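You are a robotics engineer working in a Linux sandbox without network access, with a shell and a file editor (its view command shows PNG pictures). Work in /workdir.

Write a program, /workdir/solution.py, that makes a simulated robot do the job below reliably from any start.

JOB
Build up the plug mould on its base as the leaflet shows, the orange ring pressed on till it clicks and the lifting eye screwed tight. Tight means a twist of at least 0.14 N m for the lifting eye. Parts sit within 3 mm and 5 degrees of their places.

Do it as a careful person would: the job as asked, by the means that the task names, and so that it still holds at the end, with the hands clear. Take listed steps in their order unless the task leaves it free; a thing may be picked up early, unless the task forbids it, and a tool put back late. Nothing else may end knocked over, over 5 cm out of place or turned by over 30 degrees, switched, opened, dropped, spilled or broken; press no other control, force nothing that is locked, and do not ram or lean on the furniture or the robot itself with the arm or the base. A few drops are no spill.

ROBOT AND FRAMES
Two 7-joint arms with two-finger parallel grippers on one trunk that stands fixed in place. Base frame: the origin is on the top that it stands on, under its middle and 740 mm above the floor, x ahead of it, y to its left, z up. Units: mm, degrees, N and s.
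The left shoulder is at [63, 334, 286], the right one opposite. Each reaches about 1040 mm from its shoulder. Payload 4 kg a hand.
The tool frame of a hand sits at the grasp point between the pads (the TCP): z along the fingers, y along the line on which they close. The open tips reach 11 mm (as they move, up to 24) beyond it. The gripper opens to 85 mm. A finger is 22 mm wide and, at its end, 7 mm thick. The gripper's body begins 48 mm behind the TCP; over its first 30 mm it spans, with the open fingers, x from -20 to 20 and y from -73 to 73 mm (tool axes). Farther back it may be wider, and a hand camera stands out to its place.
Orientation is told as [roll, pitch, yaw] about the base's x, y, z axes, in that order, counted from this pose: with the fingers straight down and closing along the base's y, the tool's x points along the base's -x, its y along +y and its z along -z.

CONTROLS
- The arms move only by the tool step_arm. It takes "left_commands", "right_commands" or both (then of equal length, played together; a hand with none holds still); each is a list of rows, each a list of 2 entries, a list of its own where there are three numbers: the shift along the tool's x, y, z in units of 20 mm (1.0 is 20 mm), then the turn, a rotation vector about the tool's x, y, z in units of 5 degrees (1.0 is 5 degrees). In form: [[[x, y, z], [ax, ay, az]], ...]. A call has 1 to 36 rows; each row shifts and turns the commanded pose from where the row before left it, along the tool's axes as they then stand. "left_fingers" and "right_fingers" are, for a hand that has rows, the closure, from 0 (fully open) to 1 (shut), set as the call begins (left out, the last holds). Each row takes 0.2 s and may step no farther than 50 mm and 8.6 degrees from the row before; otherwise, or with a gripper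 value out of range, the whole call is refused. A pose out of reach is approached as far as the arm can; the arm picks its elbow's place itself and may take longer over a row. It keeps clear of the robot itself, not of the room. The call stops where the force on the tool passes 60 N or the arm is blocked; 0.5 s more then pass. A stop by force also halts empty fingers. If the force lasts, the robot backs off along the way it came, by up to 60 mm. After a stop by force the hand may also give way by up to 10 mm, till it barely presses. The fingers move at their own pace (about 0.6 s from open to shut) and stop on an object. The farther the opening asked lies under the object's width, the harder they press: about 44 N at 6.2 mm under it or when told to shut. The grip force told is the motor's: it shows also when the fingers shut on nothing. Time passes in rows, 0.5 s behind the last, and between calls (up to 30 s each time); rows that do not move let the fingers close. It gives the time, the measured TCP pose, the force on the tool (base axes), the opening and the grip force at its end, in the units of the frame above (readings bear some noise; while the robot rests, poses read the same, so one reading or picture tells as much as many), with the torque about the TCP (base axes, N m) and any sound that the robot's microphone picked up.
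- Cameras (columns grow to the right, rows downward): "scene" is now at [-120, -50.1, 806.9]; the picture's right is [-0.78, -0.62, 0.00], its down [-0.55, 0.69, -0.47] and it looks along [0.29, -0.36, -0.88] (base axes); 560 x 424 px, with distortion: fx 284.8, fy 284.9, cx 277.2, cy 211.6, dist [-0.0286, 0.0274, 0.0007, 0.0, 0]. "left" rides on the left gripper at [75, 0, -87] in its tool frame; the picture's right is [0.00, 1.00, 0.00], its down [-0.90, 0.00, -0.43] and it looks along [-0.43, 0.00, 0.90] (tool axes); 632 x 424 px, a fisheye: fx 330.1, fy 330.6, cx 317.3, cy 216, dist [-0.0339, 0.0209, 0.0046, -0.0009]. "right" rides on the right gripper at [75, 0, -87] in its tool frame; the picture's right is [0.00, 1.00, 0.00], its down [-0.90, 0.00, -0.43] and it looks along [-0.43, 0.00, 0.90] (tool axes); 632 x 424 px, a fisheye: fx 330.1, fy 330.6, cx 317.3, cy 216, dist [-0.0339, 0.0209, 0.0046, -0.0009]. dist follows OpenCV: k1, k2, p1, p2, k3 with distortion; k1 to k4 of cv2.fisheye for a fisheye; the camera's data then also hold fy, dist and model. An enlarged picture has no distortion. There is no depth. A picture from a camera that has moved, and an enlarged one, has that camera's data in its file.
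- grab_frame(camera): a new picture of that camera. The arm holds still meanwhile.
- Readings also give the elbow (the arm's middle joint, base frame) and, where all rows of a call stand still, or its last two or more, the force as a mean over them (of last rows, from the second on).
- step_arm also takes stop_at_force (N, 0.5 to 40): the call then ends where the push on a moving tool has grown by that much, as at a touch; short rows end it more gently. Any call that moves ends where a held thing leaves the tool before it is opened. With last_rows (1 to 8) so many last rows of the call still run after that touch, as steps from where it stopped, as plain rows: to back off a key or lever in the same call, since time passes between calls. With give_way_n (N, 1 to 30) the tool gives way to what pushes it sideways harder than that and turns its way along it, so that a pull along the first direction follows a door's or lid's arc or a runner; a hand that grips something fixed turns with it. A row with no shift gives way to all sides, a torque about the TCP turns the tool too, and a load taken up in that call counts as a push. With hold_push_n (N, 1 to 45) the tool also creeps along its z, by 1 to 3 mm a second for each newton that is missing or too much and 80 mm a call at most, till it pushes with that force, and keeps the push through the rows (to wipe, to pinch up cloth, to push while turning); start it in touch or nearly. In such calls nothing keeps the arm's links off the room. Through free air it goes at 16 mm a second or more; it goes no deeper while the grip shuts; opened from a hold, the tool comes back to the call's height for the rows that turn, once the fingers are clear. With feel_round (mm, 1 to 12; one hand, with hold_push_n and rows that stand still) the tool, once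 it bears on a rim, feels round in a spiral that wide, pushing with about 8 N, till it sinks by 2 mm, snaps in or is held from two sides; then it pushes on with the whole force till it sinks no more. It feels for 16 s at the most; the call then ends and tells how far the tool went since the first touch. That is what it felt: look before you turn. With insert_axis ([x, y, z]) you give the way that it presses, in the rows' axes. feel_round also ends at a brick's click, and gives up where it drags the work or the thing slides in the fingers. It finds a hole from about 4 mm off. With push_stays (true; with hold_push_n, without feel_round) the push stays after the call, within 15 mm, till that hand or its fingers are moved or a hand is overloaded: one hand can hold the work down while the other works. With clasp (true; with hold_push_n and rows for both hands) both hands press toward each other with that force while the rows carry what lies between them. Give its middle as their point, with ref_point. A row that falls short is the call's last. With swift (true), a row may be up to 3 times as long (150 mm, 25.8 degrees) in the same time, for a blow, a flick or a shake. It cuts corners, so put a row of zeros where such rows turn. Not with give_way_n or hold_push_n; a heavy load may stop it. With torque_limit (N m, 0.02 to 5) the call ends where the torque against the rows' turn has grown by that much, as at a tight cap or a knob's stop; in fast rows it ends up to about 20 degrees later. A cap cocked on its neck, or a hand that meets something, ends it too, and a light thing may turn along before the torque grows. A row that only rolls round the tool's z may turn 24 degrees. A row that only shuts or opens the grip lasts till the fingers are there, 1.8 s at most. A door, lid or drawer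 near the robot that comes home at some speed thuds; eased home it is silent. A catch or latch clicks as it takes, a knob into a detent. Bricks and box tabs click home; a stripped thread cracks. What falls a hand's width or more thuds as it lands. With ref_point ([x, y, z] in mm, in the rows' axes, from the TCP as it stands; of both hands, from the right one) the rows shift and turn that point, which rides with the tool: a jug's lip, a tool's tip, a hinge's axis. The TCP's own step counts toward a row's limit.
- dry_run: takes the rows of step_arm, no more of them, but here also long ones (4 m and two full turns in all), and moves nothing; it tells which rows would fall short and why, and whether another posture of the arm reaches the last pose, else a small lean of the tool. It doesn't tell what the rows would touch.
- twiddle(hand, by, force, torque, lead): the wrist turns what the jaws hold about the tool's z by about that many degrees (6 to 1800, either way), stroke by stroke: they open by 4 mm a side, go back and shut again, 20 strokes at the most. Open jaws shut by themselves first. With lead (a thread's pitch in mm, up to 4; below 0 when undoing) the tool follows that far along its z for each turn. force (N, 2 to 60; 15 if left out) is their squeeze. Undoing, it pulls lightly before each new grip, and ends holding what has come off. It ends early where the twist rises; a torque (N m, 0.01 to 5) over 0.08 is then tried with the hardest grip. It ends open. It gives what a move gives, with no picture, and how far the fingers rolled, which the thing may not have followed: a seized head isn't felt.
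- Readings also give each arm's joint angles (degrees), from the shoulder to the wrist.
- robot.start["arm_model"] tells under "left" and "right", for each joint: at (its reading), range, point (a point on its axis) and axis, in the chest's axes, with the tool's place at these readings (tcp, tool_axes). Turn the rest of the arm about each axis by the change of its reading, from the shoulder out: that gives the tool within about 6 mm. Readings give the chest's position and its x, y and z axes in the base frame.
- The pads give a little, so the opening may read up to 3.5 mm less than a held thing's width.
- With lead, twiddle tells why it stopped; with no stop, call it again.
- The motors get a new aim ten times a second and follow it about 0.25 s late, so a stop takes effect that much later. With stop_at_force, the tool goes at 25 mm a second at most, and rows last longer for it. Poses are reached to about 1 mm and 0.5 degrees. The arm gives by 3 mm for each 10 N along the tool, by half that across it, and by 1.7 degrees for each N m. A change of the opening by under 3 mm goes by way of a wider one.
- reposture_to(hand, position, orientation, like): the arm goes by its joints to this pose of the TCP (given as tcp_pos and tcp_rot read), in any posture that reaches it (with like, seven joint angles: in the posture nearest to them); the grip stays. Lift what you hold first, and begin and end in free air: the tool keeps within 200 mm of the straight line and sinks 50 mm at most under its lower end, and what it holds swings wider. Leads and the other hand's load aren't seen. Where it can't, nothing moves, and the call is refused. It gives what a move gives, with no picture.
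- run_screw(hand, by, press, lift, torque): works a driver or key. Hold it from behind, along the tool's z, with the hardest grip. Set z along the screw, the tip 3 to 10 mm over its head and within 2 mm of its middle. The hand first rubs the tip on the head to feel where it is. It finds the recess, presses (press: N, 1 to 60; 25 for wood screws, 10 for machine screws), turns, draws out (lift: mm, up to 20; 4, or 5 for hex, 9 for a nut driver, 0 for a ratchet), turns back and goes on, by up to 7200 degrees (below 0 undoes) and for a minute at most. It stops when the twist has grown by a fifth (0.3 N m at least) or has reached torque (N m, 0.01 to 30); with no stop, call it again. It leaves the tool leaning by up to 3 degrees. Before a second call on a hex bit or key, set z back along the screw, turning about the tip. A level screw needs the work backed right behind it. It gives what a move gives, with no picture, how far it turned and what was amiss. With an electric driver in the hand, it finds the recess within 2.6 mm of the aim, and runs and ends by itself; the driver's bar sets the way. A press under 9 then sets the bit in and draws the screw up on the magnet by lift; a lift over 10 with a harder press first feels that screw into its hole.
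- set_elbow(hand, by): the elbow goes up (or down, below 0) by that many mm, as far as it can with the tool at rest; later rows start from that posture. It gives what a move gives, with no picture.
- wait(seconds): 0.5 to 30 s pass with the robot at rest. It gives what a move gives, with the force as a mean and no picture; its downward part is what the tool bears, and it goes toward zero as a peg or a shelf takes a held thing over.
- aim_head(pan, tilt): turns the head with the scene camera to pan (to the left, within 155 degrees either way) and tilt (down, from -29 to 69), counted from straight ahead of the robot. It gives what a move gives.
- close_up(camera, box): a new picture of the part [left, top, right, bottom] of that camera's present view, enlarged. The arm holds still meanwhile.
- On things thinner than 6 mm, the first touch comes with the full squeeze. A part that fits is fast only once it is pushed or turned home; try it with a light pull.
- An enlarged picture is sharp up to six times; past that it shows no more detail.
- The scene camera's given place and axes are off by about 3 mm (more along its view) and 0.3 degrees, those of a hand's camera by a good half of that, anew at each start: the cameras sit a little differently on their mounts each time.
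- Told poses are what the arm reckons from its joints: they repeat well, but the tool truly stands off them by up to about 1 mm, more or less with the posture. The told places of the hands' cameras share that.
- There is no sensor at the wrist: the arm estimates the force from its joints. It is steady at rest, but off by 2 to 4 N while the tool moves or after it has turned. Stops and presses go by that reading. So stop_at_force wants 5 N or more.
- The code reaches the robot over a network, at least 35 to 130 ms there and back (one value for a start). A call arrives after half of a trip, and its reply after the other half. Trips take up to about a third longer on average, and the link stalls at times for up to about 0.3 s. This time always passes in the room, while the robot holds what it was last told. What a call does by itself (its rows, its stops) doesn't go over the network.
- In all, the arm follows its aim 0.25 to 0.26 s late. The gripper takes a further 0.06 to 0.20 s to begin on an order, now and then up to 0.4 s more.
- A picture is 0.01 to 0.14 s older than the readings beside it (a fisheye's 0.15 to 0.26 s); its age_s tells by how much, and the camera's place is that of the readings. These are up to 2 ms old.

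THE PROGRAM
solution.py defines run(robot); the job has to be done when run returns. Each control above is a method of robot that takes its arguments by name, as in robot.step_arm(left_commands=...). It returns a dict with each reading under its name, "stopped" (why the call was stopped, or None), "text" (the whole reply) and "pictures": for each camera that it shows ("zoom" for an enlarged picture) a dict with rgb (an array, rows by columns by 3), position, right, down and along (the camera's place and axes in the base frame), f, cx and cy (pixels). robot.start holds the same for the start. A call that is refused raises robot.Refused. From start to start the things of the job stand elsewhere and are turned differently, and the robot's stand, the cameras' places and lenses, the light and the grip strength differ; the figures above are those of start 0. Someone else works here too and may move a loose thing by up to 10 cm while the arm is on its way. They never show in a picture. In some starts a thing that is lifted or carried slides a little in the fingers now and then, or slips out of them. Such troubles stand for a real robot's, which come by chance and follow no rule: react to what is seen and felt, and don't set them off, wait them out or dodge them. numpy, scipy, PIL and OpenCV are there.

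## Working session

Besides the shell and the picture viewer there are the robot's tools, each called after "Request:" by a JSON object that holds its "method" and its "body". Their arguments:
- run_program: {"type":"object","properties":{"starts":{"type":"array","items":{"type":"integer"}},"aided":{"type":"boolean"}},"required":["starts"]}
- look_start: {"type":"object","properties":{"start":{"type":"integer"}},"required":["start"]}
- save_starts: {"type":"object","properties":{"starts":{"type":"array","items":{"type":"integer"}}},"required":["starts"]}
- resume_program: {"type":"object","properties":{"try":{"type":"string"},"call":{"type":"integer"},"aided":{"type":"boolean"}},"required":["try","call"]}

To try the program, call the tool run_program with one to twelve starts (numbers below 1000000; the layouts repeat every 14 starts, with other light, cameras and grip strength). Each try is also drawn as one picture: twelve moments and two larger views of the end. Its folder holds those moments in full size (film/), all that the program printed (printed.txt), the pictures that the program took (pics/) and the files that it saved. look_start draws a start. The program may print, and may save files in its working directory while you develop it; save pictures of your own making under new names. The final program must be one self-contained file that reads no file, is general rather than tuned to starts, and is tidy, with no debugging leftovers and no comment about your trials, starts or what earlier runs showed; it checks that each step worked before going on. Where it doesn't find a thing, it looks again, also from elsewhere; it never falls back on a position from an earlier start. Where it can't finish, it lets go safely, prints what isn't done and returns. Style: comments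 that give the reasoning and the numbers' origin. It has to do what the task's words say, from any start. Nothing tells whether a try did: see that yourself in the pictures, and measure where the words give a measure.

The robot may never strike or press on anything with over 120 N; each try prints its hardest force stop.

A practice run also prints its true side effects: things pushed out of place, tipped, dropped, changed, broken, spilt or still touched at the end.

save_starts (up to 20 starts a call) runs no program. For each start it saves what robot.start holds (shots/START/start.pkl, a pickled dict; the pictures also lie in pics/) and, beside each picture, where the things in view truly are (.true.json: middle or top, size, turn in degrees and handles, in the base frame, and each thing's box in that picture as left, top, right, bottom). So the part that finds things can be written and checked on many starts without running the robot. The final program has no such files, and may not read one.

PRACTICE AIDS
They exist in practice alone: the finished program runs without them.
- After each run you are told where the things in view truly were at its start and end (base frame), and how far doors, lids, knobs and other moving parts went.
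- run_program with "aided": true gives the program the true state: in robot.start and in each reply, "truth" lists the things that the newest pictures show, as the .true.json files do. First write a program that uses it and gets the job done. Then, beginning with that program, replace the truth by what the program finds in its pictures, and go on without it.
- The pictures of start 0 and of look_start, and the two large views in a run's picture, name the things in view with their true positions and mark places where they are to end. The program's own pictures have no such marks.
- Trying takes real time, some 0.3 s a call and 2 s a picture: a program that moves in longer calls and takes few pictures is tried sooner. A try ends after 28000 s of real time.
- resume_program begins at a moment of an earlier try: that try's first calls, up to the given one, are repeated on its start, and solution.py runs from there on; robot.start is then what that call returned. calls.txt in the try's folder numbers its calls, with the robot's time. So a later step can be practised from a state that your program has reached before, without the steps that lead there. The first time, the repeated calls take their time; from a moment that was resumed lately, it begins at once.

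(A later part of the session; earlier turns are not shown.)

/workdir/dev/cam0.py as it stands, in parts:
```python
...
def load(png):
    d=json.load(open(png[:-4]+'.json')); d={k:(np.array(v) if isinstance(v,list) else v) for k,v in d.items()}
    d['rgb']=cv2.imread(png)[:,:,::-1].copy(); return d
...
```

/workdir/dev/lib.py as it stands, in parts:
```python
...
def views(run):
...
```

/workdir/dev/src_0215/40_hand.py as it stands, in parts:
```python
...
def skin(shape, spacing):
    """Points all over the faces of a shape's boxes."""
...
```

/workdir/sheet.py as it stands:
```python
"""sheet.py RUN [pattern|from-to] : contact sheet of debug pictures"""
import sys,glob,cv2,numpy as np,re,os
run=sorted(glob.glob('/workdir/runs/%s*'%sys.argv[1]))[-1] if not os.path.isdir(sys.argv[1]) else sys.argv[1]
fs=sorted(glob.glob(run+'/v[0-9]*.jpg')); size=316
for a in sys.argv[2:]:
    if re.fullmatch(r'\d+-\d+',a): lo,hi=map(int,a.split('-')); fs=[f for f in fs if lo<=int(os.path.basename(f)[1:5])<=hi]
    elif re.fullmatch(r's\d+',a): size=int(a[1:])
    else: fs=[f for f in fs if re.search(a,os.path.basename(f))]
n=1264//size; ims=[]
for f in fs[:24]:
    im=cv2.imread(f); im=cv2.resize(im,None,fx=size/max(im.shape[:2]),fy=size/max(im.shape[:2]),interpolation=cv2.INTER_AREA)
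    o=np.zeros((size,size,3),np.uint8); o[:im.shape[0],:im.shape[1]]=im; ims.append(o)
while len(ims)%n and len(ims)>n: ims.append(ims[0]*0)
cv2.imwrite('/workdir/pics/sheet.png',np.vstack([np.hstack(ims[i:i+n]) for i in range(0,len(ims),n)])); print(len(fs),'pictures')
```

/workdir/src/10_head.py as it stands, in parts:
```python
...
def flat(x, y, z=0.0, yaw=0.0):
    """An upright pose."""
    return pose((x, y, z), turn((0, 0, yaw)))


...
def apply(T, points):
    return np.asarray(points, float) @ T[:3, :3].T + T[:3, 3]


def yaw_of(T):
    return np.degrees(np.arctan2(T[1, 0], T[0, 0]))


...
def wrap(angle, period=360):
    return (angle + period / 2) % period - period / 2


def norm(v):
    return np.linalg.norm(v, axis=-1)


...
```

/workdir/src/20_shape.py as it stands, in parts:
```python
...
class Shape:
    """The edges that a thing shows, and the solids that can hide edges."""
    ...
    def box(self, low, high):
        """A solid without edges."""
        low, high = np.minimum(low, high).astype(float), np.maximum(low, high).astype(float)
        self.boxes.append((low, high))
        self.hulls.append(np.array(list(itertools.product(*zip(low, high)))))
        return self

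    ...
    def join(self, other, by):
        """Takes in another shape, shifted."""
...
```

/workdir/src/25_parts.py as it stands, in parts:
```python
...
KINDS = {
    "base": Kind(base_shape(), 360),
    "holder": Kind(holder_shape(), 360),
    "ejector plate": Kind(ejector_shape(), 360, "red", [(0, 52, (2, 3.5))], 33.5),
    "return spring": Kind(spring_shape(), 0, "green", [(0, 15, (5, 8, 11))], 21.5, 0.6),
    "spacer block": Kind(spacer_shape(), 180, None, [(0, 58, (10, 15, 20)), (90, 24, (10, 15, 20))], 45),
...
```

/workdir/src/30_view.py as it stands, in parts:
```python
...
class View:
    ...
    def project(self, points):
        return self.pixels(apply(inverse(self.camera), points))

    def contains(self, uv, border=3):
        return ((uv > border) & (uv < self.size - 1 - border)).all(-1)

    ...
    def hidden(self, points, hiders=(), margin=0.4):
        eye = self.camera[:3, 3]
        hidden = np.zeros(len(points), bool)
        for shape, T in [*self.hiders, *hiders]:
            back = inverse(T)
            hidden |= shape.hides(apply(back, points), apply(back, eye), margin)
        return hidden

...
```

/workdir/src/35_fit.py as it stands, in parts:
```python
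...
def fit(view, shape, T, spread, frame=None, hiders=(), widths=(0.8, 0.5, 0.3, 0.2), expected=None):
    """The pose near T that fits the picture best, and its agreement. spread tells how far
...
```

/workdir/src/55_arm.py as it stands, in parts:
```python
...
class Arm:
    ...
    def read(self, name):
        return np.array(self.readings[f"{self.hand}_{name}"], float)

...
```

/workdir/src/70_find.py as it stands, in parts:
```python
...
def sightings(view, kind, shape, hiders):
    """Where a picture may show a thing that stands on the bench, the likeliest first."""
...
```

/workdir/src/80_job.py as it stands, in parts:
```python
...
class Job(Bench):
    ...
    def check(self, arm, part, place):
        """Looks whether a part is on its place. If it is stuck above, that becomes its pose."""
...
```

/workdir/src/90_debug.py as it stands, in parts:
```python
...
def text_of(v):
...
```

```bash
cd /workdir; cat > dev/t_slides2.py <<'E'
import re,glob,sys,numpy as np
for f in sorted(glob.glob('/workdir/runs/%s*/log.txt'%sys.argv[1])):
    out=[];first=False
    for l in open(f):
        if ' grip ' in l: first=True
        m=re.match(r'#(\d+) held ([a-z ]+) \[(.*?)\] (\S+) (\S+) (\S+)( TRUE \[(.*?)\] tilt (\S+) \((\d+)\))?',l)
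        if m and first:
            first=False; d=np.array(m[3].split(),float); t=np.array((m[8] or '9 9 9').split(),float)
            out.append('%s%.1f/%.0f|%.1f/%s'%(m[2].split()[-1 if 'plate' not in m[2] else 0][:3],np.linalg.norm(d),abs(float(m[4])),np.linalg.norm(t),m[9]))
    print(f.split('/')[3][9:],' '.join(out))
E
python3 dev/t_slides2.py 025; sed -n '243,249p' runs/025_start18/moves.txt; sed -n '313,316p' runs/025_start14/moves.txt;  python3 sheet.py 025_start22 'search|base' s421
```

```text
14 eje0.7/0|0.8/0 spr1.2/2|0.7/0 spr1.4/0|1.7/1 blo0.4/0|0.9/0 blo0.0/0|0.3/1 cor0.3/0|1.3/0 ins0.8/0|0.8/0 ins0.2/1|1.5/1 ins0.9/0|1.6/1 pil0.4/0|0.7/1 pil0.2/0|0.7/0 cav0.4/0|1.0/0 bus0.2/0|0.7/0 rin0.2/0|0.3/0 eye0.6/0|1.3/0
15 eje0.3/0|1.1/1 spr3.1/3|0.2/1 spr0.9/1|1.4/0 spr0.5/0|1.4/1 blo0.2/0|1.3/0 blo0.4/0|0.4/0 cor0.1/0|0.9/0 ins0.4/0|0.3/1 ins0.3/0|1.0/0 pil3.9/5|0.5/0 pil0.3/0|0.5/0 cav0.7/0|0.5/0 bus0.3/0|0.7/0 rin0.1/0|0.7/1 eye0.3/0|1.2/0
16 eje0.4/0|0.7/0 spr2.5/1|1.8/1 spr2.9/2|2.1/1 blo0.1/0|0.5/0 blo0.5/0|0.6/1 cor0.2/0|0.4/1 ins0.2/0|0.1/0 ins0.7/0|0.6/0 pil0.6/0|1.6/0 pil0.5/0|0.5/1 cav0.3/0|0.5/0 bus1.3/0|1.2/0 rin0.1/1|0.7/1 eye2.1/0|1.2/0
17 eje0.4/0|0.7/1 spr0.9/2|1.0/1 spr7.4/2|0.7/1 blo1.1/0|0.8/1 blo0.2/1|0.6/0 cor0.4/0|0.3/0
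18 eje0.4/0|1.0/0 spr1.3/2|1.2/0 spr0.7/2|3.0/1 spr1.2/1|0.2/0 spr0.5/0|1.2/0 blo0.2/0|0.3/0 blo0.3/1|0.3/0 cor0.3/0|0.7/0 ins0.3/0|0.9/1 ins0.6/0|1.4/1
19 eje0.2/0|0.6/0 spr0.7/1|0.8/2 spr1.6/0|0.5/0 spr3.2/8|1.6/0 blo0.5/0|0.4/0 blo1.0/0|0.7/0 cor0.3/0|0.4/0 ins0.3/0|1.1/0 ins0.1/0|1.0/0 pil0.0/0|0.9/0 pil0.2/0|0.6/0 cav0.1/0|0.4/0 bus0.3/0|0.6/1 rin0.4/1|0.2/0 eye0.4/0|0.6/0
20 eje0.5/0|1.0/0 spr1.8/4|2.2/0 spr2.1/7|1.5/0 blo0.2/0|0.6/0 blo0.2/1|0.5/0 cor0.8/0|0.5/0 ins0.3/0|0.3/0 ins0.2/0|1.0/1
21 
22 
23 eje0.6/0|0.6/0 spr2.4/4|1.7/1 spr2.5/7|2.1/0 blo0.4/0|0.8/1 blo0.6/0|1.0/0 cor0.9/1|0.4/1 ins0.4/0|0.7/0 ins0.8/0|0.7/0 pil0.7/0|0.3/0 pil0.4/0|0.9/0 cav0.6/0|1.2/1 bus0.7/0|1.0/0 rin0.3/0|0.9/0 eye0.5/0|2.2/0
24 eje0.6/0|0.3/0 spr5.9/4|1.6/0 spr1.2/4|0.3/0 blo0.5/0|1.3/0 blo0.9/0|0.9/0 cor0.3/0|0.5/0 ins0.4/0|0.5/0 ins0.7/1|1.2/1 pil0.4/0|0.8/0 pil0.2/0|0.5/0 cav0.2/0|0.5/0 bus0.9/0|1.3/1 rin0.2/0|0.6/0 eye9.0/2|0.8/0 eye0.5/0|1.7/0
25 eje0.1/0|0.5/1 spr1.4/2|0.7/1 spr1.1/6|2.7/1 blo0.2/0|0.6/0 blo0.3/1|0.5/0 cor0.7/0|0.7/0 ins0.5/0|0.8/0 ins0.7/0|0.6/0 pil0.1/0|1.0/0 pil0.4/0|1.2/0 cav0.1/0|0.5/0 bus0.2/0|0.7/1 rin0.4/1|0.8/0 eye0.5/1|1.0/0 eye0.3/0|0.9/0
#243 1341s t=468.7 step_arm left [[226.70 -377.90 105.20] [0.10 -15.90 -135.10] [0.20 0.70 3.10] [71.10 64.10 1.60 38.10 -16.60 71.50 -110.90] 0.00]
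#244 1351s t=470.1 step_arm left [[226.70 -377.70 105.20] [-0.10 -15.80 -135.00] [0.40 -0.10 0.10] [71.10 64.30 1.60 37.60 -16.60 72.00 -111.10] 0.00]
#245 1354s t=471.1 step_arm left [[226.30 -377.60 121.20] [-0.20 -15.90 -135.00] [0.70 3.80 -1.10] [71.00 63.60 1.70 36.20 -16.60 74.00 -111.60] 2.90]
#246 1359s t=473.3 step_arm left [[227.60 -382.80 136.60] [1.10 -16.50 -135.30] [0.00 0.50 1.30] [71.10 62.70 1.70 35.50 -16.60 74.20 -111.70] 6.00]
#247 1361s t=474.7 step_arm left [[226.60 -377.40 202.10] [-0.10 -16.00 -135.00] [0.00 0.20 -0.20] [70.90 62.20 2.10 24.70 -16.40 86.50 -115.10] 6.00]
#248 1363s t=475.9 step_arm left [[226.50 -377.00 201.20] [-0.20 -16.00 -134.90] [0.80 0.20 0.50] [70.90 62.20 2.10 24.60 -16.40 86.50 -115.00] 6.00]
#249 1365s t=476.9 step_arm left [[226.70 -382.20 215.60] [1.20 -16.30 -135.30] [-0.30 0.60 0.60] [71.20 61.80 2.30 22.90 -16.20 87.20 -115.50] 6.00]
#313 1867s t=598.1 step_arm left [[224.20 -399.40 116.30] [-0.90 16.10 59.70] [-1.20 4.00 7.00] [76.30 63.20 13.10 38.60 -24.90 68.80 55.70] 41.60]
#314 1876s t=599.7 step_arm left [[224.20 -399.40 116.20] [-0.90 16.10 59.80] [-0.90 1.70 -0.50] [76.30 63.20 13.00 38.70 -24.90 68.70 55.70] 49.60]
#315 1877s t=601.0 step_arm left [[224.70 -400.00 142.70] [-0.90 16.10 59.80] [-0.30 0.20 -1.70] [76.10 62.30 13.10 35.70 -24.30 72.40 54.40] 49.60]
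#316 1879s t=602.2 step_arm left [[224.40 -400.10 142.70] [-0.90 16.20 59.80] [-0.20 0.40 -1.70] [76.10 62.30 13.10 35.70 -24.30 72.40 54.40] 49.60]
6 pictures
```

View /workdir/pics/sheet.png

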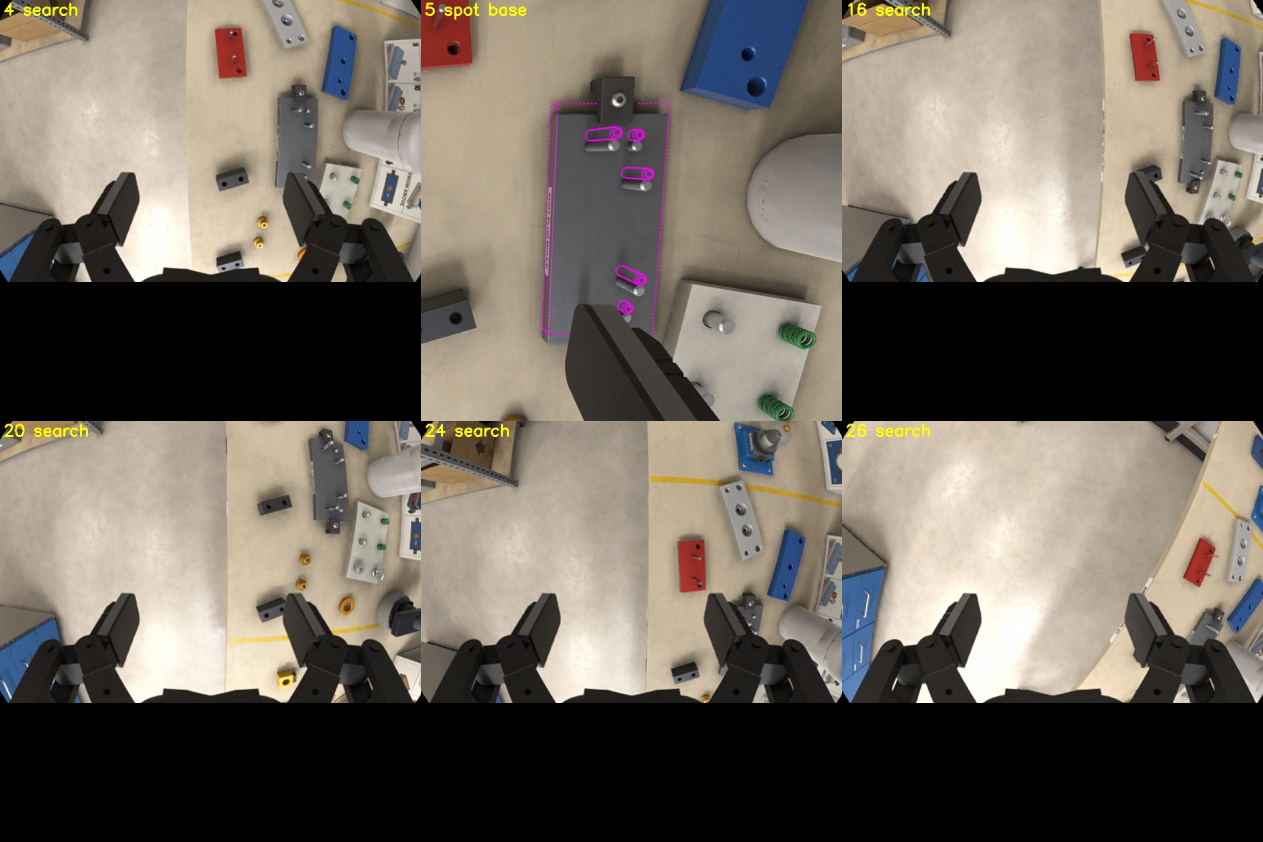

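```bash
cd /workdir
cat > dev/t_base.py <<'E'
exec(open('/workdir/dev/lib.py').read())
BASE={0:(222,-402,90),3:(272,-352,90),5:(272,-352,90),6:(512,-339,135.2),8:(222,-302,90),9:(512,-339,135.2),10:(272,-252,90),13:(222,-302,90)}
sh=KINDS['base'].shape
for s in range(14,26):
    b=BASE.get(s%14,BASE[0]); Tt=flat(b[0],b[1],0,b[2]); V=views('025_start%d'%s)
    n0=int(open('/workdir/runs/025_start%d/log.txt'%s).read().split(' CHECKPOINT 0')[0].split('#')[-1]) if s!=22 else 99
    for (n,name),(v,Ts) in V.items():
        if name=='search' and n<n0:
            c=apply(Tt,skin(Shape().box((-118,-42,0),(118,42,61)),30)); vis=(v.contains(v.project(c))&~v.hidden(c)).mean()
            if vis<.5: continue
            T,sc=fit(v,sh,Tt,(10,10,1.5,.2,.2,10),widths=(2.5,1.5,1,.7))
            S=sightings(v,KINDS['base'],sh,[])
            print(s,n,'vis %.2f true %.2f off %.1f'%(vis,sc,norm(T[:3,3]-Tt[:3,3])),[('%.2f'%a,'%.0f'%norm(b[:3,3]-Tt[:3,3]),'%.0f'%wrap(yaw_of(b)-yaw_of(Tt))) for a,b in S[:3]],'cam',text_of(v.camera[:3,3]-Tt[:3,3]))
for s in range(14):
    st=pickle.load(open(f'/workdir/shots/{s}/start.pkl','rb')); h=st['pictures']['scene']; e,a=np.array(h['position']),np.array(h['along']); g=e-a*e[2]/a[2]; b=BASE.get(s,BASE[0])
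    print(s,'gaze-base',np.round(g[:2]-b[:2]),'right-base',np.round(np.array(st['right_tcp_pos'])[:2]-b[:2]),end=';  ')
E
python3 dev/t_base.py
```

```text
14 4 vis 0.98 true 0.60 off 0.7 [('0.60', '1', '0')] cam [67.59 -54.29 416.33]
14 17 vis 0.77 true 0.54 off 0.6 [('0.24', '1', '-180'), ('0.11', '473', '-89'), ('0.11', '483', '90')] cam [-29.15 187.02 381.70]
15 4 vis 0.98 true 0.54 off 1.0 [('0.54', '1', '0'), ('0.21', '27', '1')] cam [125.43 -47.48 420.01]
15 15 vis 0.78 true 0.54 off 2.2 [('0.54', '2', '0'), ('0.09', '544', '-91'), ('0.06', '403', '6')] cam [-30.79 190.20 377.95]
15 22 vis 0.65 true 0.60 off 1.7 [('0.23', '271', '165'), ('0.00', '234', '-26')] cam [-20.87 -188.84 379.88]
16 4 vis 0.99 true 0.63 off 1.7 [('0.19', '11', '180'), ('0.10', '258', '19')] cam [26.19 -60.53 419.85]
16 17 vis 1.00 true 0.58 off 1.0 [('0.58', '1', '0')] cam [178.20 -59.75 419.67]
16 24 vis 0.77 true 0.55 off 2.1 [('0.20', '2', '-180'), ('0.11', '541', '90'), ('0.09', '471', '-89')] cam [-30.33 188.96 378.11]
16 29 vis 0.64 true 0.62 off 0.9 [('0.31', '256', '18')] cam [-19.41 -189.86 379.65]
16 31 vis 0.99 true 0.62 off 1.2 [('0.36', '1', '-180')] cam [59.12 0.43 379.65]
17 4 vis 0.89 true 0.60 off 0.9 [('0.20', '245', '-173'), ('0.19', '2', '-180'), ('0.18', '13', '0')] cam [41.78 -89.68 420.91]
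17 11 vis 0.69 true 0.58 off 1.4 [('0.00', '256', '28')] cam [190.90 -89.57 420.69]
17 15 vis 0.99 true 0.62 off 2.1 [('0.62', '2', '0'), ('0.15', '34', '-0')] cam [120.74 90.75 421.11]
18 4 vis 0.94 true 0.63 off 0.5 [('0.36', '8', '-1')] cam [61.84 -74.64 420.57]
18 15 vis 1.00 true 0.60 off 2.1 [('0.60', '2', '0')] cam [213.13 -74.99 420.65]
18 22 vis 0.74 true 0.51 off 1.0 [('0.51', '1', '0'), ('0.10', '538', '-91'), ('0.08', '475', '92')] cam [-29.12 190.92 379.33]
19 4 vis 0.88 true 0.64 off 1.1 [('0.64', '1', '0'), ('0.00', '162', '38')] cam [65.45 -102.80 420.08]
19 15 vis 0.51 true 0.51 off 1.8 [('0.10', '378', '0'), ('0.10', '312', '9'), ('0.09', '324', '-171')] cam [-29.33 192.32 380.52]
20 4 vis 1.00 true 0.63 off 1.6 [('0.31', '2', '179')] cam [-50.89 -46.48 420.35]
20 14 vis 0.97 true 0.52 off 1.3 [('0.52', '1', '-0'), ('0.17', '33', '-179'), ('0.06', '244', '0')] cam [-155.86 113.25 380.40]
20 17 vis 0.61 true 0.64 off 2.0 [('0.13', '277', '-28'), ('0.06', '471', '-0'), ('0.00', '296', '17')] cam [121.57 -148.35 380.50]
21 4 vis 1.00 true 0.61 off 1.4 [('0.61', '1', '-0')] cam [77.31 -36.81 421.94]
21 16 vis 0.59 true 0.58 off 1.9 [] cam [-28.80 190.28 382.14]
21 18 vis 0.80 true 0.64 off 2.3 [('0.28', '3', '-180'), ('0.21', '239', '31'), ('0.00', '236', '-14')] cam [-21.01 -190.48 381.88]
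22 4 vis 0.78 true 0.56 off 1.4 [('0.26', '10', '0'), ('0.00', '208', '-13')] cam [170.28 -58.47 419.33]
22 16 vis 1.00 true 0.53 off 2.9 [('0.00', '213', '-15')] cam [320.55 -58.47 419.23]
22 20 vis 0.97 true 0.58 off 2.9 [] cam [250.05 121.43 419.43]
23 4 vis 1.00 true 0.64 off 2.3 [('0.31', '2', '179'), ('0.00', '241', '-7')] cam [-45.19 -70.04 418.23]
23 17 vis 0.97 true 0.59 off 2.2 [('0.59', '2', '-0'), ('0.09', '43', '-180')] cam [-155.28 113.52 378.61]
24 4 vis 1.00 true 0.64 off 1.1 [('0.29', '27', '1'), ('0.27', '5', '-180'), ('0.04', '326', '0')] cam [68.63 -67.49 420.84]
24 17 vis 0.59 true 0.55 off 2.6 [] cam [-30.34 188.84 381.41]
25 4 vis 0.99 true 0.62 off 1.0 [('0.24', '26', '0'), ('0.20', '219', '-179'), ('0.19', '11', '-180')] cam [72.74 -44.76 425.93]
25 15 vis 1.00 true 0.59 off 2.6 [('0.59', '3', '0'), ('0.18', '28', '2')] cam [223.93 -45.52 425.78]
25 25 vis 0.76 true 0.50 off 1.0 [('0.51', '1', '0'), ('0.12', '499', '91'), ('0.10', '515', '-90')] cam [-31.78 190.21 382.03]
25 32 vis 0.59 true 0.62 off 0.6 [('0.26', '220', '-179'), ('0.01', '271', '17')] cam [-20.59 -191.53 386.53]
25 35 vis 0.98 true 0.62 off 0.9 [('0.62', '1', '0'), ('0.12', '223', '2'), ('0.12', '460', '179')] cam [60.04 -1.27 385.27]
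0 gaze-base [-77.  19.] right-base [202. -61.];  1 gaze-base [119. -27.] right-base [ 168. -167.];  2 gaze-base [117. -15.] right-base [168. -66.];  3 gaze-base [-87. 127.] right-base [ 138. -286.];  4 gaze-base [ 3. 63.] right-base [ 235. -112.];  5 gaze-base [-26. 161.] right-base [ 128. -120.];  6 gaze-base [-194.   51.] right-base [-112. -102.];  7 gaze-base [40. 60.] right-base [ 195. -116.];  8 gaze-base [92. -6.] right-base [ 133. -214.];  9 gaze-base [13. 95.] right-base [ -75. -111.];  10 gaze-base [  42. -106.] right-base [ 139. -378.];  11 gaze-base [10. 41.] right-base [ 202. -199.];  12 gaze-base [161.  72.] right-base [204. -58.];  13 gaze-base [16. 39.] right-base [ 276. -271.];  
```

```bash
cd /workdir && wc -l src/*.py && cat build.py
```

```text
   96 src/10_head.py
  182 src/20_shape.py
  146 src/25_parts.py
  136 src/30_view.py
  154 src/35_fit.py
  106 src/40_hand.py
   72 src/50_kin.py
  201 src/55_arm.py
  114 src/60_plan.py
  210 src/70_find.py
  136 src/75_load.py
  335 src/80_job.py
  112 src/90_debug.py
 2000 total
"""build.py [final | STATE.pkl] [extra.py]: writes solution.py"""
import sys,glob,pickle,base64,zlib,numpy as np
args=sys.argv[1:]; final='final' in args
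parts=[open(f).read().strip('\n') for f in sorted(glob.glob('/workdir/src/[0-9]*.py')) if not(final and '90_' in f)]
parts+=[open(a).read() for a in args if a.endswith('.py')]
s='\n\n\n'.join(parts)+'\n'
if final: s=''.join(l for l in s.splitlines(True) if '# DEBUG' not in l)
for a in args:
    if a.endswith('.pkl'):
        st=pickle.load(open(a,'rb'))
        for m,r,lens in st['arms']: lens['rgb']=np.zeros_like(lens['rgb'])
        s=s.replace('job = Job(robot)','job = resumed(robot)').replace('RESUME = None','RESUME = %r'%base64.b64encode(zlib.compress(pickle.dumps(st))).decode()); print('resume at call',st['calls'])
open('/workdir/solution.py','w').write(s); compile(s,'solution.py','exec'); print(len(s.splitlines()),'lines')
```

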